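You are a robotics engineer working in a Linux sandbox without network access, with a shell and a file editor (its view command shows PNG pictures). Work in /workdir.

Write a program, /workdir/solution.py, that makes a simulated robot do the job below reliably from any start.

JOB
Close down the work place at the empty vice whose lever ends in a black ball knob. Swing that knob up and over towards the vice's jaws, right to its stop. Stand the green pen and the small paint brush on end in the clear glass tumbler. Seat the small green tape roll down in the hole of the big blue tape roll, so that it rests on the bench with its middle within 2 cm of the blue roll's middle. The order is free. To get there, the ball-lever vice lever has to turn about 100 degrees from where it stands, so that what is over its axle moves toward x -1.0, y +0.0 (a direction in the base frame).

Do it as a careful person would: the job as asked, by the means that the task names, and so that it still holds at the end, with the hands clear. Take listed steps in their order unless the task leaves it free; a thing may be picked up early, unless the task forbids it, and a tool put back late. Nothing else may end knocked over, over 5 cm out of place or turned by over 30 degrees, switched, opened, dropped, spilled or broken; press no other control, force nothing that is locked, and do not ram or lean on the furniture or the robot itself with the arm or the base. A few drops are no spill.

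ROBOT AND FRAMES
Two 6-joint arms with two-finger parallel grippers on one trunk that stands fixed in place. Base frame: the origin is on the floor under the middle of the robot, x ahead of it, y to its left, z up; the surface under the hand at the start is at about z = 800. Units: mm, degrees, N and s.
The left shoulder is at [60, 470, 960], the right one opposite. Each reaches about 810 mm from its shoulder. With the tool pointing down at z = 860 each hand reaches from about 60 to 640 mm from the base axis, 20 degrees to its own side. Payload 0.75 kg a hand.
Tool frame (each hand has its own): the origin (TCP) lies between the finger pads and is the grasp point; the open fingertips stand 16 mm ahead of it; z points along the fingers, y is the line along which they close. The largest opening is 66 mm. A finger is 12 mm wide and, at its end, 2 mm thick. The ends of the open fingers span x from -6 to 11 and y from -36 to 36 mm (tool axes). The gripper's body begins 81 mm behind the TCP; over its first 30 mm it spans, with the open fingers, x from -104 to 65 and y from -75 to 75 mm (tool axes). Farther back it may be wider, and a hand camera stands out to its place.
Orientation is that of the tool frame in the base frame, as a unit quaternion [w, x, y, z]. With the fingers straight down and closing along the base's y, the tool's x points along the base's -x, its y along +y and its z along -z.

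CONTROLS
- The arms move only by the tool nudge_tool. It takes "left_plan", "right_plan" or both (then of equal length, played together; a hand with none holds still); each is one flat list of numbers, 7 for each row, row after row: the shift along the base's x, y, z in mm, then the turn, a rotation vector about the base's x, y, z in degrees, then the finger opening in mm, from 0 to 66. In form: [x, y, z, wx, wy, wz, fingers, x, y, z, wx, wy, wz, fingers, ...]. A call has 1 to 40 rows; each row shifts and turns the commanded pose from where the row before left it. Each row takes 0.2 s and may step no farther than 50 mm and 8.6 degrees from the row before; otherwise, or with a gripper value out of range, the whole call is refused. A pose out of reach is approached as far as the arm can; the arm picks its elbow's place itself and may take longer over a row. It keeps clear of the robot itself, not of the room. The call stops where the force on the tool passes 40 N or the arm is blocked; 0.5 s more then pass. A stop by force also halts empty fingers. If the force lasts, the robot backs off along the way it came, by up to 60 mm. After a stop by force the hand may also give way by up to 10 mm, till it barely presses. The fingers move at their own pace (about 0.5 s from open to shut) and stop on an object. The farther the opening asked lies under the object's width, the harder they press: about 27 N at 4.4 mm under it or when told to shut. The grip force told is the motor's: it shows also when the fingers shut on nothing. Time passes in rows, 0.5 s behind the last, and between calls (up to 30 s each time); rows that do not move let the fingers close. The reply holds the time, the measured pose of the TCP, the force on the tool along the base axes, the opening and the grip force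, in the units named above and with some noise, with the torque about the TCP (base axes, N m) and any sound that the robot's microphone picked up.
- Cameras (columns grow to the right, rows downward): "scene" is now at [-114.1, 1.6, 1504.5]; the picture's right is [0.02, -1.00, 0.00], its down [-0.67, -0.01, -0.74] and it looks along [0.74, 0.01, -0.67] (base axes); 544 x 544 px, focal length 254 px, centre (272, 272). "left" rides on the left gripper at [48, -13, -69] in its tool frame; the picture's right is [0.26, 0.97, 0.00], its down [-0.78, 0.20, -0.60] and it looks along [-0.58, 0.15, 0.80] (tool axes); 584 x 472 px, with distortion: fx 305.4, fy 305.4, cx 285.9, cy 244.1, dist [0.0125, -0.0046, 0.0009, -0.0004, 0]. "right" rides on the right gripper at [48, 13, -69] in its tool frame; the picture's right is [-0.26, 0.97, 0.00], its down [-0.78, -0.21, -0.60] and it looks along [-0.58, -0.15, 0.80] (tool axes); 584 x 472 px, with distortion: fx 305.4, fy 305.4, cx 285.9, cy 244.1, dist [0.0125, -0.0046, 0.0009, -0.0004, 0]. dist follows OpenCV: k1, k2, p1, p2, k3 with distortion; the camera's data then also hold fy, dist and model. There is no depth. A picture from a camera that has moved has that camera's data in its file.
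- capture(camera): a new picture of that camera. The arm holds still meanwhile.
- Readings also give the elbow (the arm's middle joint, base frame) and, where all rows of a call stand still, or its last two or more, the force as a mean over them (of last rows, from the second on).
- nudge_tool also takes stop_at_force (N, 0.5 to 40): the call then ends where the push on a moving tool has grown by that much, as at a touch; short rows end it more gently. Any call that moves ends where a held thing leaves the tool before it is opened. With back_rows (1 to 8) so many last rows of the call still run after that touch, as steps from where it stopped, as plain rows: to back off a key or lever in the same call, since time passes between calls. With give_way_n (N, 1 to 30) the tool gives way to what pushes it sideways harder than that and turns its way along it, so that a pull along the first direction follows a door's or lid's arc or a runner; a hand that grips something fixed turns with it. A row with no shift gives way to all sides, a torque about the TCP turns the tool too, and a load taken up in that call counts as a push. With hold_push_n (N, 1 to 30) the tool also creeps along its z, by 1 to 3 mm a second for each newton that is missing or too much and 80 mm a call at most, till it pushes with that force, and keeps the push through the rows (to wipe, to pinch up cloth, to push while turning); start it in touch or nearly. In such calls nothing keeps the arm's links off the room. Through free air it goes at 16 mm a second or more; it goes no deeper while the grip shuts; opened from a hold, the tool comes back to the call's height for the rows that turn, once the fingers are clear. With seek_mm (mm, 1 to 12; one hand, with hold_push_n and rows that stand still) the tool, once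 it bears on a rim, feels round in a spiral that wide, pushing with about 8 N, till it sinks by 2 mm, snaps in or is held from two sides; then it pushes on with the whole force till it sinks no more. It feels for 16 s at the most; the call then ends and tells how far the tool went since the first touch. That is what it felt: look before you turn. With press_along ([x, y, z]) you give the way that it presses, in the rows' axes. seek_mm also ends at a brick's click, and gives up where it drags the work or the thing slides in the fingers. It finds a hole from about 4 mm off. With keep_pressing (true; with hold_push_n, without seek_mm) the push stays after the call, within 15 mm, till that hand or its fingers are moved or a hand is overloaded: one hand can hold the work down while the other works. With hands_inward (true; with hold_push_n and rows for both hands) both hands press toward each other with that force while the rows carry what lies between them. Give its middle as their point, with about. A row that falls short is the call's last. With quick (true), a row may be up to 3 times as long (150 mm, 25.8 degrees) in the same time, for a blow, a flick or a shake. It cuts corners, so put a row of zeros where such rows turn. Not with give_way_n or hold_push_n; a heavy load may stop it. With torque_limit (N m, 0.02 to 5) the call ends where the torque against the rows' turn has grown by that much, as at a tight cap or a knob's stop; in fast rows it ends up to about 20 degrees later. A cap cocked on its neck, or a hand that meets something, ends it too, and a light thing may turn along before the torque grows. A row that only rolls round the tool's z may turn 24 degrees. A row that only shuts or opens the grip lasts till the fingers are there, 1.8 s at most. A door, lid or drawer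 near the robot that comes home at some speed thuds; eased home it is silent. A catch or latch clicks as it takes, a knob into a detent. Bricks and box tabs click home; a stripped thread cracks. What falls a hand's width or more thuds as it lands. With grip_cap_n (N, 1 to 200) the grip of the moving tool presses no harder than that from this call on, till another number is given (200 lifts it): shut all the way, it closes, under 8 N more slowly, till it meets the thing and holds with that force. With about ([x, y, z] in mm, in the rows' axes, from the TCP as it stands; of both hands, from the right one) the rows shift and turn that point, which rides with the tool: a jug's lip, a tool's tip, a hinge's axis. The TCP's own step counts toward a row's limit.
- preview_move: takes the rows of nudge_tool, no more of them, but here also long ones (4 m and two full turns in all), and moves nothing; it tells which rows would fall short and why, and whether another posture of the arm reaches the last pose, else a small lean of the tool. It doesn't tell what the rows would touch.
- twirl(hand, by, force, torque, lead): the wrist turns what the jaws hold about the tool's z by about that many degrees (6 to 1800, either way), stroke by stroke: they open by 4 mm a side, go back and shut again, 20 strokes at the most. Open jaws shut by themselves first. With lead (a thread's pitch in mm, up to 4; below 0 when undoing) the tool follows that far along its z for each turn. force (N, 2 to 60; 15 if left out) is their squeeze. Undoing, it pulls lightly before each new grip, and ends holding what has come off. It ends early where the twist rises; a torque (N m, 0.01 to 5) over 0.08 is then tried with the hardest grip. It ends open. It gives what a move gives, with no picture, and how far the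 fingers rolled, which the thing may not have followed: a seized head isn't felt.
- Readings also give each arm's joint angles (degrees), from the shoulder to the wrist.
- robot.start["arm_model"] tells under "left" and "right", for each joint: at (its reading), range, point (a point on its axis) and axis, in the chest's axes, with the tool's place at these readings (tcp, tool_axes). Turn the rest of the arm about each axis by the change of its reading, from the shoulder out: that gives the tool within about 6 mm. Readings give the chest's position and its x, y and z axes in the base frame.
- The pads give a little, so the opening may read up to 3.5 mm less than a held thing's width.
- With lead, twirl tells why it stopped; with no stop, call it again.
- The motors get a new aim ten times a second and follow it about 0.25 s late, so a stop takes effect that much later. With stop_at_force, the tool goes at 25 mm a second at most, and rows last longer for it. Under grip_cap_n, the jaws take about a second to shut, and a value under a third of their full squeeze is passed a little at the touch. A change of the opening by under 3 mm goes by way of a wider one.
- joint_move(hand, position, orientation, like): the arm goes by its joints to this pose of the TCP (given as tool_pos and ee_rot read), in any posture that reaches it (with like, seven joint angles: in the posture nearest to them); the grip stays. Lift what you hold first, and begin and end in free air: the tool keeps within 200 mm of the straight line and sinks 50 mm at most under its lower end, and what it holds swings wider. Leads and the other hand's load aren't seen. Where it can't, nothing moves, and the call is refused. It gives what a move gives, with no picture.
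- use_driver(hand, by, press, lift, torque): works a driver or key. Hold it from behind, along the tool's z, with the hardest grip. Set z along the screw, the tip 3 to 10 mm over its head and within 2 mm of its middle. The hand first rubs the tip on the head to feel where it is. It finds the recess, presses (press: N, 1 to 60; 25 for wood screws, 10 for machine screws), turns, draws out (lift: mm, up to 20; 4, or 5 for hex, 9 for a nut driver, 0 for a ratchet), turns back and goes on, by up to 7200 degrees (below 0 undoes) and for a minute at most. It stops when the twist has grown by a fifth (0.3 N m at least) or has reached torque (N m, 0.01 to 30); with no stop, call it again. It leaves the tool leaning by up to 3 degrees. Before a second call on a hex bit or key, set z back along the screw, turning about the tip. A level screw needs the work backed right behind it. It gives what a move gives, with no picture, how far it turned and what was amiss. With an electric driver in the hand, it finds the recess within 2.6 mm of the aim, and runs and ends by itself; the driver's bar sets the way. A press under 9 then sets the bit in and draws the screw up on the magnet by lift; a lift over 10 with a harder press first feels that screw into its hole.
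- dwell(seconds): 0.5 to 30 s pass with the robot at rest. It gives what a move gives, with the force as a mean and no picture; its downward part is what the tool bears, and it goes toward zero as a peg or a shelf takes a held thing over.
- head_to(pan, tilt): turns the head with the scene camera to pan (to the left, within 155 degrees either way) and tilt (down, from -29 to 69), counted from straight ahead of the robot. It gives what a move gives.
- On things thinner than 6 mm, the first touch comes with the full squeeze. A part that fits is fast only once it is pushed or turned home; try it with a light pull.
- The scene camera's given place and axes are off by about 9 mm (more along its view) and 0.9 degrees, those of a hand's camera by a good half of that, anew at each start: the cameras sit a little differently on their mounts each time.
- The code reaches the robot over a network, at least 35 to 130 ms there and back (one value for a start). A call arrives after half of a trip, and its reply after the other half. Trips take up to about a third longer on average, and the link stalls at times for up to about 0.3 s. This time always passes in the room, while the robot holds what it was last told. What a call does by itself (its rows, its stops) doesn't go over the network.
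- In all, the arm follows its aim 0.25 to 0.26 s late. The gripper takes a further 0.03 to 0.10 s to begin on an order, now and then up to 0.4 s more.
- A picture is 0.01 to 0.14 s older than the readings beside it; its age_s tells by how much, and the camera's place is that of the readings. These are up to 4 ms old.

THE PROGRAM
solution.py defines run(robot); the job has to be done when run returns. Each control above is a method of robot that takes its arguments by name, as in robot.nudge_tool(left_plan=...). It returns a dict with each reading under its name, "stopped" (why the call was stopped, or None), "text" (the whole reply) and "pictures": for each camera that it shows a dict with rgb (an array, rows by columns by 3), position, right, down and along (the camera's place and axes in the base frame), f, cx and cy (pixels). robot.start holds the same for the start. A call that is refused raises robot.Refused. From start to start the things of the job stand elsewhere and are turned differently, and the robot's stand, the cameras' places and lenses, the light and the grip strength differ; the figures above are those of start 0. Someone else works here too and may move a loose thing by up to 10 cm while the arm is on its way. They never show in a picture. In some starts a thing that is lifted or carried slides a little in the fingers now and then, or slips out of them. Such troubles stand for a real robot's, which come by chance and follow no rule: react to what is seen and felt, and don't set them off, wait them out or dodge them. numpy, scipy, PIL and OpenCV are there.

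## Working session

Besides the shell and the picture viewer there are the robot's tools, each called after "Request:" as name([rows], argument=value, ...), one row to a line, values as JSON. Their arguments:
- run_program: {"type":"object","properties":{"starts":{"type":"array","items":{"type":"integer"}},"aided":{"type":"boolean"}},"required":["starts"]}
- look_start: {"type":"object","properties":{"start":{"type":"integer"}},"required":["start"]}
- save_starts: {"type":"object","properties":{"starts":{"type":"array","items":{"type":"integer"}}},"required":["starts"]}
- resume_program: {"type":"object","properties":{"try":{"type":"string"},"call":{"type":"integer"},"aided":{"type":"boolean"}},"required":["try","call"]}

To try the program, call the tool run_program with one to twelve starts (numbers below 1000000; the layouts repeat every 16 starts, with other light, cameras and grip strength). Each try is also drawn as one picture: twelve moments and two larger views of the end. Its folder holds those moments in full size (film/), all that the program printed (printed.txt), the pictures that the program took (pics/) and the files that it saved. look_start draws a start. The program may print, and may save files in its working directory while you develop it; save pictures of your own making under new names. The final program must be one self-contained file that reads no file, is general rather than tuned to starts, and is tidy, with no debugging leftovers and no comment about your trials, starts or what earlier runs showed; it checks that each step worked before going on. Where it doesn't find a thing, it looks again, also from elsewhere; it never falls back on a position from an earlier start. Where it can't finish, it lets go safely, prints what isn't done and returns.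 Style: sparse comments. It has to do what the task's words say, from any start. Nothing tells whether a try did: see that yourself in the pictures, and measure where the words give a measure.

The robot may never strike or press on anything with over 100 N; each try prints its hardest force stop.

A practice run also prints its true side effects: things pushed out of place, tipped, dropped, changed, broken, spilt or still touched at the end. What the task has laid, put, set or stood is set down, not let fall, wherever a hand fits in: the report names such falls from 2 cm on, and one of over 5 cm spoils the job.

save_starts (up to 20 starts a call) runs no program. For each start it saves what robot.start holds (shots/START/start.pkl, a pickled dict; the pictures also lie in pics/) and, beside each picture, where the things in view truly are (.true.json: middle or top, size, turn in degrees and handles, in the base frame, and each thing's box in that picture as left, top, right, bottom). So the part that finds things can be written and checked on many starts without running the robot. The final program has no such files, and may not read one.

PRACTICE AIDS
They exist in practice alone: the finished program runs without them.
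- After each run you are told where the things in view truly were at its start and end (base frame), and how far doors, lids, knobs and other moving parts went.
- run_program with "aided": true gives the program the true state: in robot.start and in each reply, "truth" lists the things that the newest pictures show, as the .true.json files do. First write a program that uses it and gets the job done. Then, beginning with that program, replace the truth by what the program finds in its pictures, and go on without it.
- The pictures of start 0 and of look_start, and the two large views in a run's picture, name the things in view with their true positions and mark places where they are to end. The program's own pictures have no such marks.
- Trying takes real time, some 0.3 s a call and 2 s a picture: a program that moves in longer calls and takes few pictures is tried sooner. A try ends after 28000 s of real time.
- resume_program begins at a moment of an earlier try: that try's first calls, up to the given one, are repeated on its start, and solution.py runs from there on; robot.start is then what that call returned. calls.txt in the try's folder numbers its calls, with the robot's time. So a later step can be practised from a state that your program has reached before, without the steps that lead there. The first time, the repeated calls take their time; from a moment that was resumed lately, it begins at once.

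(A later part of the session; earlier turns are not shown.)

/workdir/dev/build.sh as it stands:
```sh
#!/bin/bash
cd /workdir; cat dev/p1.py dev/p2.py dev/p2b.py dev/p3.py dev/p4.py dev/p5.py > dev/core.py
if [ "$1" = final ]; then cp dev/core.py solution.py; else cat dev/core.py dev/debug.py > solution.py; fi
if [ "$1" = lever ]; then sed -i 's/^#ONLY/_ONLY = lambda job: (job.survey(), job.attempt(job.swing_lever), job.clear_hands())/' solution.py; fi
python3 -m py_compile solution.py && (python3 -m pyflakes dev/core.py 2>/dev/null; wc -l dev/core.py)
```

```bash
cd /workdir && cat dev/p5.py dev/debug.py
```

```text
# ---------------------------------------------------------------- the job

# Left hand poses over the bench, mirrored for the right one: x, y, z, yaw, pitch.
SURVEY = [(270, 470, 1070, 0, 0), (270, 340, 1060, 0, -10), (270, 210, 1060, -10, 0), (270, 80, 1060, -25, 5),
          (330, -10, 1080, -50, 30), (400, 110, 1060, -20, 5), (380, 180, 1070, -110, 0), (410, 250, 1060, 0, 0),
          (360, 250, 1060, 70, 0), (410, 380, 1070, 10, -5), (400, 500, 1070, -10, 0), (330, 400, 1080, -50, 25)]
LOOSE = (GREEN_ROLL, BLUE_ROLL, TUMBLER, BRUSH, PEN)
GOALS = {GREEN_ROLL: BLUE_ROLL, BRUSH: TUMBLER, PEN: TUMBLER}


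class Job:
    def __init__(self, robot):
        self.robot = robot
        self.arms = [Arm(robot, 'left'), Arm(robot, 'right')]
        self.things, self.handled, self.measured = {}, {}, {}
        self.plan = self.taken_at = self.foot = None
        self.sweeps = 0

    # Getting about and looking.

    def home(self, arm):
        return arm.chain.solve(np.array([260.0, 480 * arm.sign, 1150]), DOWN)

    def travel(self, arm, q):
        for other in self.arms:
            if other is not arm and np.abs(other.q - self.home(other)).max() > 5:
                other.follow(self.plan.route(other, self.home(other)) if self.plan else self.home(other))
        arm.follow(self.plan.route(arm, q) if self.plan else q)

    def sweep(self, arms):
        """Pictures of the whole bench, each time from somewhat different places."""
        views, shift = [], 30 * min(self.sweeps, 1) * heading(140.0 * self.sweeps)
        self.sweeps += 1
        for arm in arms:
            for x, y, z, yaw, pitch in SURVEY:
                q = arm.chain.solve([x, y * arm.sign, z] + shift, attitude(yaw * arm.sign, pitch))
                if np.isfinite(q).all() and (not self.plan or self.plan.gap(arm, q, OPEN, load=arm.load) > 15):
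                    self.travel(arm, q)
                    views.append(arm.look(past=arm.load))
        return views

    def spot(self, shape, views, near=None, reach=0):
        """Notes the best match of a thing. A weak one serves as a place to look at from close by."""
        if shape is BALL and BALL in self.handled:
            thing = search_knob(views, self.plan.room.axle)
        elif near is None:
            thing = search(shape, views, *(((450, -500), (900, 500)) if shape is BALL else ((200, -700), (600, 700))))
        else:
            thing = search(shape, views, near[:2] - reach, near[:2] + reach, near[2])
        self.things.pop(shape, None)
        if thing.score > 0.6 * shape.enough:
            self.things[shape] = thing
            if shape is BALL and self.plan and BALL not in self.handled:
                self.plan.room.place_vice()
        return thing

    def survey(self):
        """Calibrates the arms on the bench's own landmarks, finds the things and maps what is in the way."""
        for arm in self.arms:
            arm.jump(self.home(arm))
        self.robot.head_to(pan=0, tilt=45)
        views = [View(self.robot.capture(camera='scene')['pictures']['scene'])] + self.sweep(self.arms)
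        for arm in self.arms:
            arm.sight_fingers([v for v in views if v.arm is arm])
        features = match_features(views)
        calibrate(views, self.arms, features, (0.08, 0.05, 0.025, 0.012, 0.008))
        for shape in LOOSE:
            self.spot(shape, views)
        anchors = [anchor(thing, views) for thing in self.things.values()]
        calibrate(views, self.arms, features, (0.012, 0.008), [a for a in anchors if len(a[1]) > 1])
        for shape, thing in self.things.items():
            self.things[shape] = refine(Thing(shape, np.r_[thing.p[:2], shape.z], thing.R), views)
        self.spot(BALL, views)
        self.plan = Planner(Room(views, self.things))

    def known(self, shape):
        if shape not in self.things:
            self.spot(shape, self.sweep([arm for arm in self.arms if arm.load] or self.arms))
        if shape not in self.things:
            raise Trouble(f'the {shape.name} is not to be seen')
        return self.things[shape]

    def photograph(self, arm, thing, distance, near=None):
        views, todo = [], self.plan.viewpoints(arm, thing, near, distance)
        while todo:
            self.travel(arm, todo.pop(int(np.abs(todo - arm.q).max(1).argmin())))
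            views.append(arm.look(distance, arm.load))
        return views

    def inspect(self, arm, shape, near=None):
        """Measures a thing from close by, and looks around for it if it is not where it was."""
        for _ in range(3):
            last = self.known(shape)
            views = self.photograph(arm, last, 180, near)
            thing = self.spot(shape, views, last.p, 45)
            if thing.sure and shape.score(views[-1:], thing.p[None], thing.R)[0] > 0.4 * shape.enough:
                self.measured[shape] = arm
                return thing, views
            self.things[shape] = last
            self.spot(shape, self.photograph(arm, last, 290), np.r_[last.p[:2], shape.z], 45 if shape is BALL else 170)
        raise Trouble(f'the {shape.name} is not where it seemed to be')

    def confirm(self, arm, thing, distance):
        """The thing as one picture from here shows it, at its known height; unchanged if too little of it shows."""
        view = arm.look(distance, arm.load)
        share = thing.shape.in_sight(view, thing.p, thing.R)
        if share <= GLIMPSE:
            return thing
        seen = refine(thing, [view], (2, 2, 2 if thing.shape is BALL else 1e-3), 0.002)
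        if seen.score < (0.4 + 0.4 * share) * thing.shape.enough or norm(seen.p - thing.p) > 8:
            self.measured.pop(thing.shape, None)
            raise Trouble(f'the {thing.shape.name} has moved')
        return seen

    # Taking and putting.

    def holds(self, arm):
        return bool(arm.load) and 0.45 * arm.load.shape.width < arm.opening < 1.3 * arm.load.shape.width + 2

    def check_load(self, arm):
        """Makes sure that the load is in the fingers, and measures how it sits there."""
        load = arm.load
        if not self.holds(arm):
            raise Trouble(f'the {load.shape.name} is not in the hand')
        view, (p, R), pad = arm.look(100), arm.pose(), 11 * UP
        pivots = np.array([[0, 1, 0], np.cross([0, 1, 0], load.R[:, 0]) if load.shape.holds else [1, 0, 0]])

        def seat(t):
            spin = turn(t[:, 3:] @ pivots)
            return apply(spin, load.p - pad) + pad + t[:, :3], spin @ load.R

        def score(t):
            where, axes = seat(t)
            return load.shape.score([view], p + where @ R.T, R @ axes) - 0.004 * np.square(t / [4, 0.5, 2, 5, 2]).sum(1)

        best, value = climb(score, np.zeros(5), [4, 1, 2, 6, 2], 12)
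        where, axes = seat(best[None])
        if value > 0.7 * load.shape.enough:
            arm.load = Thing(load.shape, where[0], axes[0], value)
        return Thing(load.shape, where[0], axes[0], value)

    def over_goal(self, arm, load, foot):
        """Joint angles like those in which the load will be let into its goal."""
        goal = GOALS[load.shape]
        _, p, R = self.plan.placing(arm, load, foot, self.known(goal))
        q = arm.solve(p + RISE[goal] * UP, R)
        return q if np.isfinite(q).all() else arm.q

    def pick(self, shape):
        goal = GOALS[shape]
        arm, p, R, foot = self.plan.picking(self.arms, self.known(shape), self.known(goal))
        arm.grip = OPEN
        if self.measured.get(goal) is not arm:
            self.inspect(arm, goal, self.over_goal(arm, in_hand(self.things[shape], p, R), foot))
        thing, _ = self.inspect(arm, shape, arm.solve(p, R))
        arm, p, R, self.foot = self.plan.picking([arm], thing, self.known(goal))
        arm.grip = shape.width + SPREAD[shape]
        self.travel(arm, arm.solve(p + HOVER * UP, R))
        arm.way_out = HOVER, 0
        arm.settle(p + HOVER * UP, R, 2)
        seen = self.confirm(arm, thing, 135)
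        swivel = turn(turn_of(seen.R @ thing.R.T) * (seen.R[:, 0] @ thing.R[:, 0] > 0))
        p, R, thing = seen.p + swivel @ (p - thing.p), swivel @ R, Thing(shape, seen.p, swivel @ thing.R)
        arm.glide(p + 7 * UP, R)
        arm.settle(p + 7 * UP, R)
        arm.glide(p, R, learn=False)
        if arm.settle(p, R, 2, 1, False) > 6:
            raise Trouble(f'the fingers did not get down to the {shape.name}')
        self.handled[shape], self.taken_at = arm, arm.pose()
        arm.squeeze(0)
        arm.load = in_hand(thing, *self.taken_at)
        del self.things[shape]
        arm.withdraw()
        self.check_load(arm)
        return arm

    def let_go(self, arm, wider, way_out):
        self.things[arm.load.shape] = arm.carried()
        width, arm.load, arm.way_out = arm.opening, None, way_out
        arm.squeeze(width + wider)
        arm.withdraw()

    def put_back(self, arm):
        p, R = self.taken_at
        self.travel(arm, arm.solve(p + HOVER * UP, R))
        arm.way_out = HOVER, 0
        arm.glide(p + UP, R, 8)
        self.let_go(arm, 14, (HOVER, 0))

    def place(self, arm):
        goal = GOALS[arm.load.shape]
        near = self.over_goal(arm, arm.load, self.foot)
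        if self.measured.get(goal) is not arm:
            self.inspect(arm, goal, near)
        elif goal is TUMBLER:
            self.travel(arm, self.plan.viewpoints(arm, self.things[goal], near, 180)[0])
            self.confirm(arm, self.things[goal], 180)
        target, rise = self.things[goal], RISE[goal] * UP
        cost, p, R = self.plan.placing(arm, arm.load, self.foot, target)
        if not np.isfinite(cost):
            self.put_back(arm)
            raise Trouble(f'no way to reach the {goal.name}')
        rest = p + R @ arm.load.p, R @ arm.load.R
        self.travel(arm, arm.solve(p + rise, R))
        self.check_load(arm)
        R = rest[1] @ arm.load.R.T
        p = rest[0] - R @ arm.load.p
        arm.settle(p + rise, R, 2)
        if goal is BLUE_ROLL:
            p = p + self.confirm(arm, target, 135).p - target.p
        arm.way_out = RISE[goal], 0
        arm.glide(p + 20 * UP, R)
        arm.settle(p + 20 * UP, R)
        arm.glide(p, R, 8, False)
        if arm.settle(p, R, 2, 1, False) > 9:
            raise Trouble(f'the {arm.load.shape.name} did not get down into the {goal.name}')
        if goal is TUMBLER:
            self.let_go(arm, 14, (0, 55))
        else:
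            self.let_go(arm, 5, arm.way_out)

    def is_put(self, shape):
        """Looks at the goal from close by: is the thing in it?"""
        arm, goal = self.handled[shape], GOALS[shape]
        arm.grip = OPEN
        target, views = self.inspect(arm, goal)
        if goal is BLUE_ROLL:
            thing = search(shape, views, target.p[:2] - 25, target.p[:2] + 25, target.p[2] - 6)
            done = thing.sure and norm((thing.p - target.p)[:2]) < 12 and thing.p[2] < target.p[2] - 2
        else:
            thing = search_tumbler(shape, views, target)
            done = thing.score > 0.7 * shape.enough
        if done or thing.sure:
            self.things[shape] = thing
        return done

    def put(self, shape):
        arm = next((arm for arm in self.arms if arm.load), None)
        if not arm and shape in self.handled:
            if self.is_put(shape):
                return
            self.inspect(self.handled[shape], shape)
        self.place(arm or self.pick(shape))
        if not self.is_put(shape):
            raise Trouble(f'the {shape.name} is not in the {GOALS[shape].name}')

    # The lever.

    def lever_angle(self, knob):
        x, _, z = knob - self.plan.room.axle
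        return np.degrees(np.arctan2(z, x))

    def lead_knob(self, arm, path):
        """Takes the gripped knob along; returns the lever's angle."""
        try:
            arm.follow(path, 12, False)
        finally:
            self.things[BALL] = Thing(BALL, arm.pose()[0])
        if abs(arm.opening - BALL.width) > 7:
            raise Trouble('the knob is not in the hand')
        return self.lever_angle(arm.pose()[0])

    def stroke(self, arm, knob, end, beyond=0):
        """Grips the knob and leads it to an angle, then on in small steps until it goes no farther. Returns it as seen afterwards."""
        start = self.lever_angle(knob.p)
        swing = np.linspace(start, max(end, start + 1), int(max(end - start, 0) / 9.5) + 2)
        angles = np.r_[swing, swing[-1] + np.arange(2, beyond + 1, 2)]
        axes = self.plan.swing(arm, angles)
        R = axes[0]
        self.travel(arm, arm.solve(knob.p - 50 * R[:, 2], R))
        arm.settle(knob.p - 50 * R[:, 2], R, 3, 1, False)
        p = self.confirm(arm, knob, 135).p
        self.handled[BALL], arm.way_out = arm, (0, 60)
        arm.glide(p, R, learn=False)
        arm.settle(p, R, 2.5, 2, False)
        arm.squeeze(0)
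        path = arm.solve(arm.pose()[0] + LEVER * (lever_line(angles) - lever_line(start)), axes)
        angle = self.lead_knob(arm, path[1:len(swing)])
        for q in path[len(swing):]:
            before, angle = angle, self.lead_knob(arm, q)
            if angle > end and angle - before < 0.8:
                break
        else:
            if beyond:
                raise Trouble('the lever did not come to its stop')
        arm.squeeze(OPEN)
        arm.withdraw()
        return self.inspect(arm, BALL)[0]

    def swing_lever(self):
        arm = self.arms[0 if self.known(BALL).p[1] > 0 else 1]
        arm.grip = OPEN
        knob, _ = self.inspect(arm, BALL)
        if self.lever_angle(knob.p) < LEVER_REGRIP - 9:
            knob = self.stroke(arm, knob, LEVER_REGRIP)
        knob = self.stroke(arm, knob, LEVER_SHUT, LEVER_BEYOND)
        if self.lever_angle(knob.p) < LEVER_SHUT - 1:
            raise Trouble('the lever is not at its stop')

    # Keeping on.

    def recover(self):
        """Forgets a load that is gone, opens fingers that carry nothing and leaves tight places."""
        for arm in self.arms:
            if arm.load and not self.holds(arm):
                lost, arm.load = arm.carried(), None
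                self.things[lost.shape] = Thing(lost.shape, np.r_[lost.p[:2], lost.shape.z], turn(bearing(lost.R[:, 0]) * UP))
            if not arm.load and arm.grip == 0:
                arm.squeeze(arm.opening + 25)
            arm.withdraw()

    def attempt(self, step, *arguments, tries=8):
        for _ in range(tries):
            try:
                self.recover()
                step(*arguments)
                return True
            except Trouble as trouble:
                print(trouble)
        return False

    def clear_hands(self):
        for arm in self.arms:
            if arm.load:
                self.put_back(arm)
            arm.grip = OPEN
            self.travel(arm, self.home(arm))

    def run(self):
        undone = []
        surveyed = self.attempt(self.survey, tries=3)
        for shape, goal in GOALS.items():
            if not (surveyed and self.attempt(self.put, shape)):
                undone.append(f'the {shape.name} into the {goal.name}')
                self.attempt(self.clear_hands)
        if not (surveyed and self.attempt(self.swing_lever)):
            undone.append('the lever to its stop')
        if not self.attempt(self.clear_hands):
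            undone.append('the hands out of the way')
        print('Not done: ' + '; '.join(undone) if undone else 'The work place is closed down.')


def run(robot):
    Job(robot).run()


# ================= development logging (not part of the final program)
import functools, pickle, time, traceback
_log = open('dbg.txt', 'w'); _state = dict(calls=0, truth={}, job=None)
np.set_printoptions(precision=1, suppress=True, linewidth=220)
def _say(*a): print('%3d' % _state['calls'], *a, file=_log, flush=True)
def _fmt(v):
    if isinstance(v, Thing): return '<%s %s ax%s s%.2f>' % (v.shape.name, v.p, (v.R[:, 0] * 100).round().astype(int), v.score)
    if isinstance(v, Shape): return v.name
    if isinstance(v, Arm): return v.side
    if isinstance(v, (tuple, list)): return '(' + ' '.join(_fmt(x) for x in v) + ')' if len(v) < 7 else '[%d]' % len(v)
    if isinstance(v, np.ndarray): return str(v) if v.size <= 6 else '#'
    if isinstance(v, float): return '%.2f' % v
    return str(v) if isinstance(v, (int, str, bool, type(None))) else '.'
def _wrap(owner, name, args=True):
    f = getattr(owner, name) if owner else globals()[name]
    @functools.wraps(f)
    def g(*a, **k):
        try: r = f(*a, **k)
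        except Exception as e:
            _say(name, 'RAISED', repr(e)[:200]); raise
        _say(name, _fmt(a[1:] if owner else a) if args else '', '->', _fmt(r)); return r
    setattr(owner, name, g) if owner else globals().__setitem__(name, g)
for _n in ('confirm', 'check_load'): _wrap(Job, _n, False)
for _n in ('pick', 'place', 'is_put', 'swing_lever', 'let_go', 'put_back'): _wrap(Job, _n)
for _n in ('search', 'search_tumbler', 'search_knob'): _wrap(None, _n, False)
_wrap(Planner, 'picking', False)
_wrap(Arm, 'carried', False)
_NAMES = {'green roll': 'insulating tape', 'blue roll': 'masking tape', 'tumbler': 'tumbler', 'pen': 'green pen', 'brush': 'paint brush'}
_survey = Job.survey
def _sv(self):
    _survey(self); T = _state['truth']
    pairs = [(T[_NAMES[s.name]][0][:2], (t.p + t.R[:, 0] * {'brush': 25, 'pen': 5}.get(s.name, 0))[:2]) for s, t in self.things.items() if _NAMES.get(s.name) in T]
    if len(pairs) > 2:
        a, b = np.array(pairs).transpose(1, 0, 2); A, B = a - a.mean(0), b - b.mean(0)
        Rf = turn(np.degrees(np.arctan2((A[:, 0] * B[:, 1] - A[:, 1] * B[:, 0]).sum(), (A * B).sum())) * UP)
        _state['fit'] = Rf, np.r_[b.mean(0) - Rf[:2, :2] @ a.mean(0), 0]
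Job.survey = _sv
_follow = Arm.follow
def _f(self, path, *a, **k):
    try: _follow(self, path, *a, **k)
    finally:
        goal = np.atleast_2d(path)[-1]; r = self.reply
        name = self.load and _NAMES.get(self.load.shape.name)
        if name in _state['truth'] and _state.get('fit'):
            Rf, tf = _state['fit']; p, R = self.pose(); d = R.T @ (Rf @ np.array(_state['truth'][name][0]) + tf - p) - [0, 0, 11]
            m = self.load.p + self.load.R[:, 0] * {'brush': 25, 'pen': 5}.get(self.load.shape.name, 0) - [0, 0, 11] - (self.load.R[:, 2] * 9.5 if self.load.shape is GREEN_ROLL else 0)
            _say('  HAND', self.load.shape.name, 'true', d.round(), 'pitch %.0f len %.0f' % (np.degrees(np.arctan2(d[2], d[0])), norm(d)), 'model pitch %.0f len %.0f' % (np.degrees(np.arctan2(m[2], m[0])), norm(m)))
        if _state['job'].plan and np.isfinite(goal).all():
            _say('  move', self.side[0], self.pose()[0].round(), 'err', self.pose()[0] - self.pose(goal)[0], 'dq', ((self.q - goal) * 10).round().astype(int), 'F', np.round(r[self.side + '_ft_force']).astype(int), 'o', self.opening, 't', r['clock'])
Arm.follow = _f
_squeeze = Arm.squeeze
def _s(self, *a, **k):
    p = self.pose()[0]; _squeeze(self, *a, **k)
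    _say('  squeeze', a, 'o', self.opening, 'gf', self.reply[self.side + '_gripper_force'], 'shift', self.pose()[0] - p)
Arm.squeeze = _s
class _Robot:
    def __init__(self, robot): self.robot, self.start, self.Refused = robot, robot.start, robot.Refused
    def __getattr__(self, name):
        f = getattr(self.robot, name)
        def g(**k):
            _state['calls'] += 1; r = f(**k)
            if r.get('stopped'): _say('STOPPED', r['stopped'])
            if 'ound' in r.get('text', '') and name != 'capture': _say('TEXT', [l for l in r['text'].split('\n') if 'ound' in l])
            for t in r.get('truth') or []:
                if t['name'] in ('green pen', 'paint brush', 'tumbler', 'insulating tape', 'masking tape', 'ball-lever vice lever'):
                    now = (t['centre'], t.get('tilt'), t.get('yaw'), t.get('foot_top_z'), t.get('now'))
                    if _state['truth'].get(t['name']) != now: _say('  TRUE', t['name'], *now)
                    _state['truth'][t['name']] = now
            return r
        return g
_views = []
_look = Arm.look
def _l(self, *a, **k):
    v = _look(self, *a, **k)
    _views.append(dict(truth=dict(_state['truth']), call=_state['calls'], side=self.side, q=v.q, opening=self.opening, args=a[:1], past=len(a) > 1 and a[1] is not None or k.get('past') is not None, load=self.load and (self.load.shape.name, self.load.p, self.load.R)))
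    return v
Arm.look = _l
_ONLY = None
#ONLY
def run(robot):
    job = _state['job'] = Job(_Robot(robot)); t = time.time()
    try: _ONLY(job) if _ONLY else job.run()
    except Exception: traceback.print_exc(limit=-3); traceback.print_exc(file=_log)
    pickle.dump(dict(views=_views, errors=[a.error for a in job.arms], height=job.plan and job.plan.room.height, things={s.name: (t.p, t.R) for s, t in job.things.items()}, start={k: v for k, v in robot.start.items()}), open('dbg.pkl', 'wb'))
    _say('errors', *[a.error for a in job.arms], 'real %.0f s' % (time.time() - t))
```

```bash
cd /workdir && dev/build.sh
```

```text
1363 dev/core.py
```

Request:
run_program(starts=[13,14,15,18,19,21], aided=false)

```text
start 13: the program ran to its end; ended at 457 s after 272 calls; force stops 0; side effects: none; picture: runs/022_start13/film.png
truly, at the start (base frame, mm): ball-lever vice lever middle [620.0, 113.0, 924.0], turned to 100.0 degrees (shut 0.0, open 100.0); green pen middle [289.0, -111.0, 804.0], turned -81.0 degrees; tumbler middle [414.0, 29.0, 846.0], turned -130.0 degrees; paint brush middle [422.0, -227.0, 806.0], turned -33.0 degrees; insulating tape middle [234.0, 350.0, 809.0], turned 96.0 degrees; ball-lever vice jaw middle [433.0, 113.0, 879.0], slid to -12.0 (shut -14.0, open 2.0); masking tape middle [294.0, 257.0, 812.0], turned 180.0 degrees; insulation slip middle [394.0, 165.0, 800.0], turned 170.0 degrees; wound stator middle [478.0, 408.0, 898.0], turned -179.0 degrees; wound stator middle [522.0, 408.0, 935.0], turned 91.0 degrees; wound stator middle [434.0, 409.0, 861.0], turned 179.0 degrees; wound stator middle [566.0, 408.0, 972.0], turned -90.0 degrees; wound stator middle [390.0, 408.0, 824.0], turned -89.0 degrees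; insulation slip middle [509.0, -36.0, 800.0], turned 160.0 degrees; wound stator middle [522.0, 408.0, 861.0], turned 178.0 degrees; wound stator middle [566.0, 407.0, 898.0], turned 89.0 degrees
truly, at the end (base frame, mm): ball-lever vice lever middle [526.0, 113.0, 925.0], turned to -6.0 degrees (shut 0.0, open 100.0); green pen middle [423.0, 38.0, 868.0], turned 38.0 degrees; tumbler middle [414.0, 29.0, 846.0], turned -130.0 degrees; paint brush middle [414.0, 57.0, 884.0], turned -88.0 degrees; insulating tape middle [293.0, 256.0, 809.0], turned 105.0 degrees; slotted stator middle [391.0, -610.0, 908.0], turned -117.0 degrees; wound stator middle [471.0, 500.0, 898.0], turned -88.0 degrees; wound stator middle [427.0, 499.0, 861.0], turned -91.0 degrees; wound stator middle [514.0, 500.0, 935.0], turned 179.0 degrees; wound stator middle [478.0, 408.0, 898.0], turned -179.0 degrees; wound stator middle [434.0, 409.0, 861.0], turned 179.0 degrees; wound stator middle [522.0, 408.0, 935.0], turned 91.0 degrees; wound stator middle [383.0, 499.0, 824.0], turned -90.0 degrees; wound stator middle [558.0, 500.0, 972.0], turned -92.0 degrees; wound stator middle [390.0, 408.0, 824.0], turned -89.0 degrees; wound stator middle [566.0, 408.0, 972.0], turned -90.0 degrees
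truly, parts that move: ball-lever vice lever turns from 0 (shut) to 100 (open) degrees: 100 at the start, -6 to 100 on the way, -6 at the end; ball-lever vice jaw slides from -14 (shut) to 2 (open) mm: -12 at the start, -12 to 0.7 on the way, 0.7 at the end; red-grip vice lever turns from 0 (shut) to 100 (open) degrees: -0.8 at the start, -0.8 to -0.8 on the way, -0.8 at the end; spray trigger turns from 0 (shut) to 20 (open) degrees: -0 at the start, -0 to -0 on the way, -0 at the end
the right arm stopped: stopped in row 8 (right hand): the held thing left the tool; the commanded pose is now the measured one
the brush has moved
The work place is closed down.

start 14: the program ran to its end; ended at 368 s after 202 calls; force stops 0; side effects: none; picture: runs/022_start14/film.png
truly, at the start (base frame, mm): ball-lever vice lever middle [620.0, 113.0, 924.0], turned to 100.0 degrees (shut 0.0, open 100.0); green pen middle [429.0, -112.0, 804.0], turned 177.0 degrees; tumbler middle [308.0, 25.0, 846.0], turned -81.0 degrees; paint brush middle [354.0, -211.0, 806.0], turned 16.0 degrees; insulating tape middle [280.0, 393.0, 809.0], turned -144.0 degrees; ball-lever vice jaw middle [433.0, 113.0, 879.0], slid to -12.0 (shut -14.0, open 2.0); masking tape middle [316.0, 206.0, 812.0], turned -180.0 degrees; insulation slip middle [394.0, 165.0, 800.0], turned 170.0 degrees; wound stator middle [522.0, 409.0, 935.0], turned 91.0 degrees; wound stator middle [478.0, 408.0, 898.0], turned -179.0 degrees; wound stator middle [566.0, 408.0, 972.0], turned -90.0 degrees; wound stator middle [434.0, 409.0, 861.0], turned 179.0 degrees; insulation slip middle [509.0, -36.0, 800.0], turned 160.0 degrees; wound stator middle [390.0, 408.0, 824.0], turned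 -89.0 degrees; wound stator middle [566.0, 407.0, 898.0], turned 90.0 degrees; wound stator middle [522.0, 409.0, 861.0], turned 178.0 degrees
truly, at the end (base frame, mm): ball-lever vice lever middle [526.0, 113.0, 925.0], turned to -6.0 degrees (shut 0.0, open 100.0); green pen middle [311.0, 53.0, 874.0], turned -31.0 degrees; tumbler middle [308.0, 25.0, 846.0], turned -81.0 degrees; paint brush middle [295.0, 40.0, 876.0], turned -51.0 degrees; insulating tape middle [315.0, 204.0, 809.0], turned 94.0 degrees; slotted stator middle [391.0, -610.0, 908.0], turned -117.0 degrees; wound stator middle [471.0, 500.0, 898.0], turned -88.0 degrees; wound stator middle [514.0, 500.0, 935.0], turned 179.0 degrees; wound stator middle [427.0, 499.0, 861.0], turned -91.0 degrees; wound stator middle [478.0, 408.0, 898.0], turned -179.0 degrees; wound stator middle [434.0, 409.0, 861.0], turned 179.0 degrees; wound stator middle [522.0, 409.0, 935.0], turned 91.0 degrees; wound stator middle [558.0, 500.0, 972.0], turned -92.0 degrees; wound stator middle [383.0, 500.0, 824.0], turned -90.0 degrees; wound stator middle [390.0, 408.0, 824.0], turned -89.0 degrees; wound stator middle [566.0, 408.0, 972.0], turned -90.0 degrees
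truly, parts that move: ball-lever vice lever turns from 0 (shut) to 100 (open) degrees: 100 at the start, -6 to 100 on the way, -6 at the end; ball-lever vice jaw slides from -14 (shut) to 2 (open) mm: -12 at the start, -12 to 0.7 on the way, 0.7 at the end; spray trigger turns from 0 (shut) to 20 (open) degrees: -0 at the start, -0 to -0 on the way, -0 at the end; red-grip vice lever turns from 0 (shut) to 100 (open) degrees: -0.8 at the start, -0.8 to -0.8 on the way, -0.8 at the end
The work place is closed down.

start 15: the program ran to its end; ended at 387 s after 210 calls; force stops 0; side effects: none; picture: runs/022_start15/film.png
truly, at the start (base frame, mm): ball-lever vice lever middle [620.0, 113.0, 924.0], turned to 100.0 degrees (shut 0.0, open 100.0); green pen middle [293.0, -130.0, 804.0], turned 3.0 degrees; tumbler middle [391.0, 25.0, 846.0], turned 130.0 degrees; paint brush middle [278.0, -304.0, 806.0], turned 173.0 degrees; insulating tape middle [292.0, 368.0, 809.0], turned -31.0 degrees; slotted stator middle [391.0, -610.0, 908.0], turned -117.0 degrees; ball-lever vice jaw middle [433.0, 113.0, 879.0], slid to -12.0 (shut -14.0, open 2.0); masking tape middle [406.0, 248.0, 812.0], turned -180.0 degrees; slotted stator middle [395.0, -610.0, 836.0], turned -170.0 degrees; wound stator middle [478.0, 408.0, 898.0], turned -179.0 degrees; insulation slip middle [394.0, 165.0, 800.0], turned 170.0 degrees; wound stator middle [522.0, 409.0, 935.0], turned 91.0 degrees; wound stator middle [434.0, 409.0, 861.0], turned 179.0 degrees; wound stator middle [566.0, 408.0, 972.0], turned -90.0 degrees; wound stator middle [390.0, 408.0, 824.0], turned -89.0 degrees; wound stator middle [522.0, 409.0, 861.0], turned 178.0 degrees
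truly, at the end (base frame, mm): ball-lever vice lever middle [526.0, 113.0, 925.0], turned to -6.0 degrees (shut 0.0, open 100.0); green pen middle [415.0, 40.0, 874.0], turned -81.0 degrees; tumbler middle [391.0, 25.0, 846.0], turned 130.0 degrees; paint brush middle [395.0, 44.0, 876.0], turned -101.0 degrees; insulating tape middle [409.0, 249.0, 809.0], turned -2.0 degrees; slotted stator middle [391.0, -610.0, 908.0], turned -117.0 degrees; wound stator middle [471.0, 500.0, 898.0], turned -88.0 degrees; wound stator middle [514.0, 500.0, 935.0], turned 179.0 degrees; wound stator middle [427.0, 499.0, 861.0], turned -91.0 degrees; wound stator middle [478.0, 408.0, 898.0], turned -179.0 degrees; wound stator middle [434.0, 409.0, 861.0], turned 179.0 degrees; wound stator middle [522.0, 409.0, 935.0], turned 91.0 degrees; wound stator middle [558.0, 500.0, 972.0], turned -92.0 degrees; wound stator middle [383.0, 500.0, 824.0], turned -90.0 degrees; wound stator middle [390.0, 408.0, 824.0], turned -89.0 degrees; wound stator middle [566.0, 408.0, 972.0], turned -90.0 degrees
truly, parts that move: ball-lever vice lever turns from 0 (shut) to 100 (open) degrees: 100 at the start, -6 to 100 on the way, -6 at the end; ball-lever vice jaw slides from -14 (shut) to 2 (open) mm: -12 at the start, -12 to 0.7 on the way, 0.7 at the end; spray trigger turns from 0 (shut) to 20 (open) degrees: -0 at the start, -0 to -0 on the way, -0 at the end
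The work place is closed down.

start 18: the program ran to its end; ended at 364 s after 199 calls; force stops 0; side effects: none; picture: runs/022_start18/film.png
truly, at the start (base frame, mm): ball-lever vice lever middle [620.0, -87.0, 924.0], turned to 100.0 degrees (shut 0.0, open 100.0); green pen middle [403.0, -250.0, 804.0], turned 102.0 degrees; tumbler middle [241.0, -240.0, 846.0], turned 91.0 degrees; paint brush middle [414.0, -374.0, 806.0], turned 171.0 degrees; insulating tape middle [261.0, 201.0, 809.0], turned 39.0 degrees; bare core middle [512.0, 536.0, 908.0], turned -167.0 degrees; bare core middle [524.0, 439.0, 908.0], turned -104.0 degrees; wound stator middle [514.0, 300.0, 935.0], turned 179.0 degrees; ball-lever vice jaw middle [432.0, -87.0, 879.0], slid to -12.0 (shut -14.0, open 2.0); wound stator middle [471.0, 300.0, 898.0], turned -88.0 degrees; bare core middle [512.0, 537.0, 877.0], turned -110.0 degrees; bare core middle [522.0, 437.0, 877.0], turned -170.0 degrees; wound stator middle [558.0, 300.0, 972.0], turned -92.0 degrees; wound stator middle [427.0, 299.0, 861.0], turned -91.0 degrees; slot tamper middle [388.0, 519.0, 802.0], turned -90.0 degrees; bare core middle [602.0, 520.0, 939.0], turned -115.0 degrees
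truly, at the end (base frame, mm): ball-lever vice lever middle [526.0, -87.0, 925.0], turned to -6.0 degrees (shut 0.0, open 100.0); green pen middle [255.0, -218.0, 873.0], turned -59.0 degrees; tumbler middle [241.0, -240.0, 846.0], turned 91.0 degrees; paint brush middle [234.0, -222.0, 876.0], turned -72.0 degrees; insulating tape middle [268.0, -9.0, 809.0], turned -20.0 degrees; bare core middle [512.0, 536.0, 908.0], turned -167.0 degrees; bare core middle [524.0, 439.0, 908.0], turned -104.0 degrees; slot tamper middle [388.0, 519.0, 802.0], turned -90.0 degrees; wound stator middle [471.0, 300.0, 898.0], turned -88.0 degrees; bare core middle [512.0, 537.0, 877.0], turned -110.0 degrees; wound stator middle [514.0, 300.0, 935.0], turned 179.0 degrees; wound stator middle [427.0, 299.0, 861.0], turned -91.0 degrees; bare core middle [522.0, 437.0, 877.0], turned -170.0 degrees; wound stator middle [558.0, 300.0, 972.0], turned -92.0 degrees; wound stator middle [383.0, 299.0, 824.0], turned -90.0 degrees; insulation slip middle [411.0, 386.0, 800.0], turned -155.0 degrees
truly, parts that move: ball-lever vice lever turns from 0 (shut) to 100 (open) degrees: 100 at the start, -6 to 100 on the way, -6 at the end; ball-lever vice jaw slides from -14 (shut) to 2 (open) mm: -12 at the start, -12 to 0.7 on the way, 0.7 at the end; spray trigger turns from 0 (shut) to 20 (open) degrees: -0 at the start, -0 to -0 on the way, -0 at the end; red-grip vice lever turns from 0 (shut) to 100 (open) degrees: -0.8 at the start, -0.8 to -0.8 on the way, -0.8 at the end; red-grip vice jaw slides from -14 (shut) to 2 (open) mm: 0.1 at the start, 0.1 to 0.1 on the way, 0.1 at the end
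The work place is closed down.

start 19: the program ran to its end; ended at 378 s after 225 calls; force stops 0; side effects: none; picture: runs/022_start19/film.png
truly, at the start (base frame, mm): ball-lever vice lever middle [620.0, 113.0, 924.0], turned to 100.0 degrees (shut 0.0, open 100.0); green pen middle [419.0, -120.0, 804.0], turned 29.0 degrees; tumbler middle [294.0, -99.0, 846.0], turned 12.0 degrees; paint brush middle [271.0, -269.0, 806.0], turned 73.0 degrees; insulating tape middle [254.0, 438.0, 809.0], turned -168.0 degrees; ball-lever vice jaw middle [433.0, 113.0, 879.0], slid to -12.0 (shut -14.0, open 2.0); masking tape middle [261.0, 236.0, 812.0], turned 180.0 degrees; insulation slip middle [394.0, 165.0, 800.0], turned 170.0 degrees; wound stator middle [478.0, 408.0, 898.0], turned -179.0 degrees; wound stator middle [522.0, 408.0, 935.0], turned 91.0 degrees; wound stator middle [434.0, 409.0, 861.0], turned 179.0 degrees; wound stator middle [566.0, 408.0, 972.0], turned -90.0 degrees; wound stator middle [390.0, 408.0, 824.0], turned -89.0 degrees; wound stator middle [522.0, 408.0, 861.0], turned 178.0 degrees; wound stator middle [566.0, 407.0, 898.0], turned 89.0 degrees; insulation slip middle [509.0, -36.0, 800.0], turned 160.0 degrees
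truly, at the end (base frame, mm): ball-lever vice lever middle [526.0, 113.0, 925.0], turned to -6.0 degrees (shut 0.0, open 100.0); green pen middle [322.0, -91.0, 877.0], turned -46.0 degrees; tumbler middle [294.0, -99.0, 846.0], turned 12.0 degrees; paint brush middle [311.0, -109.0, 876.0], turned 152.0 degrees; insulating tape middle [260.0, 234.0, 809.0], turned -107.0 degrees; slotted stator middle [391.0, -610.0, 908.0], turned -117.0 degrees; wound stator middle [471.0, 500.0, 898.0], turned -88.0 degrees; wound stator middle [427.0, 499.0, 861.0], turned -91.0 degrees; wound stator middle [514.0, 500.0, 935.0], turned 179.0 degrees; wound stator middle [478.0, 408.0, 898.0], turned -179.0 degrees; wound stator middle [434.0, 409.0, 861.0], turned 179.0 degrees; wound stator middle [522.0, 408.0, 935.0], turned 91.0 degrees; wound stator middle [383.0, 499.0, 824.0], turned -90.0 degrees; wound stator middle [558.0, 500.0, 972.0], turned -92.0 degrees; wound stator middle [390.0, 408.0, 824.0], turned -89.0 degrees; wound stator middle [566.0, 408.0, 972.0], turned -90.0 degrees
truly, parts that move: ball-lever vice lever turns from 0 (shut) to 100 (open) degrees: 100 at the start, -6 to 100 on the way, -6 at the end; ball-lever vice jaw slides from -14 (shut) to 2 (open) mm: -12 at the start, -12 to 0.7 on the way, 0.7 at the end; spray trigger turns from 0 (shut) to 20 (open) degrees: -0 at the start, -0 to -0 on the way, -0 at the end
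the right arm stopped: stopped in row 10 (right hand): the held thing left the tool; the commanded pose is now the measured one
The work place is closed down.

start 21: the program ran to its end; ended at 369 s after 207 calls; force stops 0; side effects: none; picture: runs/022_start21/film.png
truly, at the start (base frame, mm): ball-lever vice lever middle [620.0, -87.0, 924.0], turned to 100.0 degrees (shut 0.0, open 100.0); green pen middle [401.0, -229.0, 804.0], turned -71.0 degrees; tumbler middle [278.0, -183.0, 846.0], turned 166.0 degrees; paint brush middle [331.0, -391.0, 806.0], turned 71.0 degrees; insulating tape middle [240.0, 210.0, 809.0], turned -142.0 degrees; bare core middle [511.0, 536.0, 908.0], turned -167.0 degrees; bare core middle [524.0, 439.0, 908.0], turned -104.0 degrees; ball-lever vice jaw middle [433.0, -87.0, 879.0], slid to -12.0 (shut -14.0, open 2.0); wound stator middle [514.0, 300.0, 935.0], turned 179.0 degrees; wound stator middle [471.0, 300.0, 898.0], turned -88.0 degrees; bare core middle [511.0, 537.0, 877.0], turned -110.0 degrees; bare core middle [522.0, 438.0, 877.0], turned -170.0 degrees; wound stator middle [558.0, 300.0, 972.0], turned -92.0 degrees; wound stator middle [427.0, 299.0, 861.0], turned -91.0 degrees; slot tamper middle [387.0, 519.0, 802.0], turned -90.0 degrees; bare core middle [601.0, 520.0, 939.0], turned -115.0 degrees
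truly, at the end (base frame, mm): ball-lever vice lever middle [526.0, -87.0, 925.0], turned to -6.0 degrees (shut 0.0, open 100.0); green pen middle [300.0, -199.0, 875.0], turned 25.0 degrees; tumbler middle [278.0, -183.0, 846.0], turned 166.0 degrees; paint brush middle [296.0, -177.0, 876.0], turned -163.0 degrees; insulating tape middle [412.0, 31.0, 809.0], turned -128.0 degrees; bare core middle [511.0, 536.0, 908.0], turned -167.0 degrees; bare core middle [524.0, 439.0, 908.0], turned -104.0 degrees; slot tamper middle [387.0, 519.0, 802.0], turned -90.0 degrees; bare core middle [511.0, 537.0, 877.0], turned -110.0 degrees; wound stator middle [471.0, 300.0, 898.0], turned -88.0 degrees; wound stator middle [514.0, 300.0, 935.0], turned 179.0 degrees; wound stator middle [427.0, 299.0, 861.0], turned -91.0 degrees; bare core middle [522.0, 438.0, 877.0], turned -170.0 degrees; insulation slip middle [411.0, 387.0, 800.0], turned -155.0 degrees; wound stator middle [558.0, 300.0, 972.0], turned -92.0 degrees; wound stator middle [383.0, 300.0, 824.0], turned -90.0 degrees
truly, parts that move: ball-lever vice lever turns from 0 (shut) to 100 (open) degrees: 100 at the start, -6 to 100 on the way, -6 at the end; ball-lever vice jaw slides from -14 (shut) to 2 (open) mm: -12 at the start, -12 to 0.7 on the way, 0.7 at the end; spray trigger turns from 0 (shut) to 20 (open) degrees: -0 at the start, -0 to -0 on the way, -0 at the end; red-grip vice lever turns from 0 (shut) to 100 (open) degrees: -0.8 at the start, -0.8 to -0.8 on the way, -0.8 at the end; red-grip vice jaw slides from -14 (shut) to 2 (open) mm: 0.1 at the start, 0.1 to 0.1 on the way, 0.1 at the end
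The work place is closed down.
```

```bash
cd /workdir; for r in 13 19; do echo == $r; grep -n -B8 -A22 STOPPED runs/022_start$r/dbg.txt | cut -c1-190; done
```

```text
== 13
62-109   move r [ 385. -212.  822.] err [-1.6 -0.9 -1.5] dq [ 0 -1  6 -1 -6  0] F [-6 -6  4] o 43.9 t 185.3
63-110   move r [ 388. -210.  824.] err [1.6 1.7 0.7] dq [ 0  1 -4 -1  0  1] F [-7 -9  2] o 43.9 t 186.6
64-111   move r [ 386. -212.  824.] err [0.  0.1 0.6] dq [ 1  1 -2 -2  4  3] F [10 11 -6] o 43.9 t 188.0
65-112   move r [ 386. -212.  817.] err [0.1 0.  0.3] dq [ 1 -1  2 -4 -3  7] F [-2 -2  6] o 43.9 t 189.4
66-113   squeeze (0,) o 15.9 gf 26.6 shift [-0.  -0.   0.3]
67-114   move r [ 386. -211.  857.] err [-0.   0.2  0.1] dq [-1  0 -1  3  1 -3] F [  1   0 -10] o 15.9 t 193.0
68-115 check_load  -> <brush [ 1.9  0.  10.5] ax[92  0 40] s0.76>
69-115 pick (brush) -> right
70:116 STOPPED stopped in row 8 (right hand): the held thing left the tool; the commanded pose is now the measured one
71-116   move r [374. -94. 914.] err [ 37.6 -67.8 -58.1] dq [ -34  -52  210 -117 -142    8] F [12 17  0] o 0.0 t 195.4
72-116 place RAISED Trouble('the right arm stopped: stopped in row 8 (right hand): the held thing left the tool; the commanded pose is now the measured one')
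73-116 carried  -> <brush [377.1 -97.1 904.1] ax[ 73 -65 -21] s1.00>
74-118   squeeze (25.0,) o 25.1 gf 0.0 shift [-0.1 -0.6  0.4]
75-119   move r [331.   2. 968.] err [-0.9  0.6 -0.4] dq [ 1  2 -3 -1  3  2] F [ -8 -24  -5] o 65.5 t 200.6
76-121   move r [358. -50. 972.] err [-0.6 -1.4 -0.1] dq [ 0 -4  6 -2 -2 -1] F [-13 -20  -6] o 65.5 t 203.4
77-123   move r [369.   9. 990.] err [ 1.4 -2.1 -3.1] dq [-2 -3 11  0 -7 -2] F [ -8 -15  -3] o 65.5 t 206.1
78-124 search  -> <tumbler [406.8  24.9 894.5] ax[100   0   0] s0.73>
79-124 search_tumbler  -> <brush [436.2  54.6 904.9] ax[-52 -28 -81] s0.14>
80-124 is_put (brush) -> .
81-125   move r [404. -43. 949.] err [2.5 1.4 1.6] dq [ -2   5 -12   1   4   1] F [-18 -22  -5] o 65.5 t 209.2
82-127   move r [ 382. -117.  906.] err [-1.5 -2.1  1. ] dq [ 1 -2  1 -3  7  3] F [12 15 -2] o 65.5 t 211.2
83-129   move r [ 386. -206.  874.] err [ 0.6  0.8 -1.4] dq [ 0  5 -5  1  4 -2] F [12 11 -4] o 65.5 t 213.3
84-130 search  -> <brush [ 335.4 -145.   803.7] ax[-52  85   0] s0.18>
85-131   move r [ 371. -207. 1001.] err [-0.3 -1.6  1.5] dq [-1 -4  2 -1  0  0] F [ 2  1 -9] o 65.5 t 216.1
86-133   move r [ 291. -149.  990.] err [-0.8  0.1 -1.9] dq [ 0  2  1  2  0 -5] F [ 7 14  1] o 65.5 t 218.2
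87-135   move r [ 365.  -34. 1007.] err [ 1.1  1.  -0. ] dq [ 0  3 -4 -2  0  1] F [-12 -18  -6] o 65.5 t 220.5
88-136 search  -> <brush [ 384.3 -190.6  807.3] ax[ 83 -56   0] s0.83>
89-137   move r [ 406. -272.  939.] err [-0.6  0.  -1.2] dq [ 1  0  2 -1 -2  2] F [15  9  0] o 65.5 t 224.7
90-139   move r [ 393. -204.  907.] err [0.2 1.1 1.5] dq [ 1  0 -3  0  3 -2] F [11  9 -3] o 65.5 t 227.4
91-141   move r [ 340. -160.  943.] err [-0.4  0.9 -0.8] dq [ 2  2 -1 -1  0  2] F [ 9 11 -3] o 65.5 t 229.4
92-142 search  -> <brush [ 382.9 -190.9  809.3] ax[ 83 -56   0] s0.88>
== 19
54-101   move r [ 261. -297.  857.] err [-1.4  0.2  0.3] dq [ 2 -1  0 -1  3  1] F [-9 -7  2] o 44.0 t 175.7
55-102 confirm  -> <brush [ 263.3 -293.   807.1] ax[28 96  0] s0.86>
56-103   move r [ 263. -298.  824.] err [0.7 0.  0.4] dq [-2  0 -1  2  1 -5] F [1 0 8] o 44.0 t 177.6
57-104   move r [ 263. -298.  818.] err [0.7 0.1 0.9] dq [-1 -2  0  0  0 -1] F [-1 -1  9] o 43.8 t 178.9
58-105   squeeze (0,) o 15.8 gf 23.2 shift [-1.3  0.5 -0.3]
59-106   move r [ 261. -296.  857.] err [ 0.3  1.5 -0.5] dq [ 0  3 -2  6  0 -3] F [ -1   1 -11] o 15.8 t 182.5
60-107 check_load  -> <brush [ 1.8  0.  10.9] ax[97  0 24] s0.76>
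61-107 pick (brush) -> right
62:108 STOPPED stopped in row 10 (right hand): the held thing left the tool; the commanded pose is now the measured one
63-108   move r [ 278. -240.  907.] err [ -3.6 -52.4 -80.2] dq [-102  -49  232   97 -239  424] F [6 6 2] o 0.0 t 185.3
64-108 place RAISED Trouble('the right arm stopped: stopped in row 10 (right hand): the held thing left the tool; the commanded pose is now the measured one')
65-108 carried  -> <brush [ 277.4 -237.1  896.5] ax[-51  86  -9] s1.00>
66-110   squeeze (25.0,) o 25.0 gf 0.0 shift [ 0.9 -0.5 -0.4]
67-111   move r [ 355. -153.  978.] err [-0.1 -0.4 -1.5] dq [ 1  0  2 -3 -2  5] F [-10  -7  -3] o 65.9 t 190.4
68-113   move r [ 304. -128. 1009.] err [ 1.6 -1.5 -0.1] dq [-3 -2  3 -1 -3  2] F [-5 -8 -8] o 65.9 t 192.7
69-115   move r [379. -80. 986.] err [ 0.   0.7 -0.5] dq [ 2  0  0 -3 -2  7] F [-14 -15  -5] o 65.9 t 194.8
70-116 search  -> <tumbler [294.9 -96.2 892.2] ax[100   0   0] s0.66>
71-116 search_tumbler  -> <brush [281.2 -64.2 913.4] ax[  6 -14 -99] s0.09>
72-116 is_put (brush) -> .
73-117   move r [ 305. -184.  961.] err [ 0.4 -0.3  1.5] dq [-2 -1 -1  2  2 -1] F [10 11  1] o 65.9 t 198.1
74-119   move r [ 220. -245.  915.] err [0.1 0.7 1. ] dq [ 3 -3  1 -4 -3  3] F [ 8 11 -1] o 65.9 t 200.3
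75-121   move r [ 283. -251.  913.] err [-1.2  0.7  1.3] dq [ 3 -3  1 -1  1  3] F [-4 -2  4] o 65.9 t 203.0
76-122 search  -> <brush [ 269.6 -283.4  808.3] ax[ -3 100   0] s0.88>
77-122 picking  -> (right [ 269.8 -289.9  816.7] # 102.00)
78-123   move r [ 256. -331.  904.] err [0.2 0.5 0.4] dq [ 2  0 -1 -1  0  5] F [12  3 -2] o 65.9 t 206.2
79-125   move r [ 316. -287.  907.] err [-0.3 -0.8  0.3] dq [-1  0 -1 -2  3  0] F [-11  -5  -2] o 65.9 t 208.1
80-127   move r [ 312. -237.  908.] err [-0.3  0.9 -1.2] dq [ 1  3 -2  0  1 -2] F [-9 -9 -1] o 65.9 t 210.3
81-128 search  -> <brush [ 268.5 -283.6  807.8] ax[ -4 100   0] s0.88>
82-128 picking  -> (right [ 268.7 -290.1  816.7] # 102.00)
83-129   move r [ 268. -290.  857.] err [-0.4 -0.2  0.1] dq [-1 -1  1  2  0 -3] F [10  6 -3] o 44.0 t 213.0
84-130 confirm  -> <brush [ 268.2 -283.4  807.8] ax[ -4 100   0] s0.84>
```

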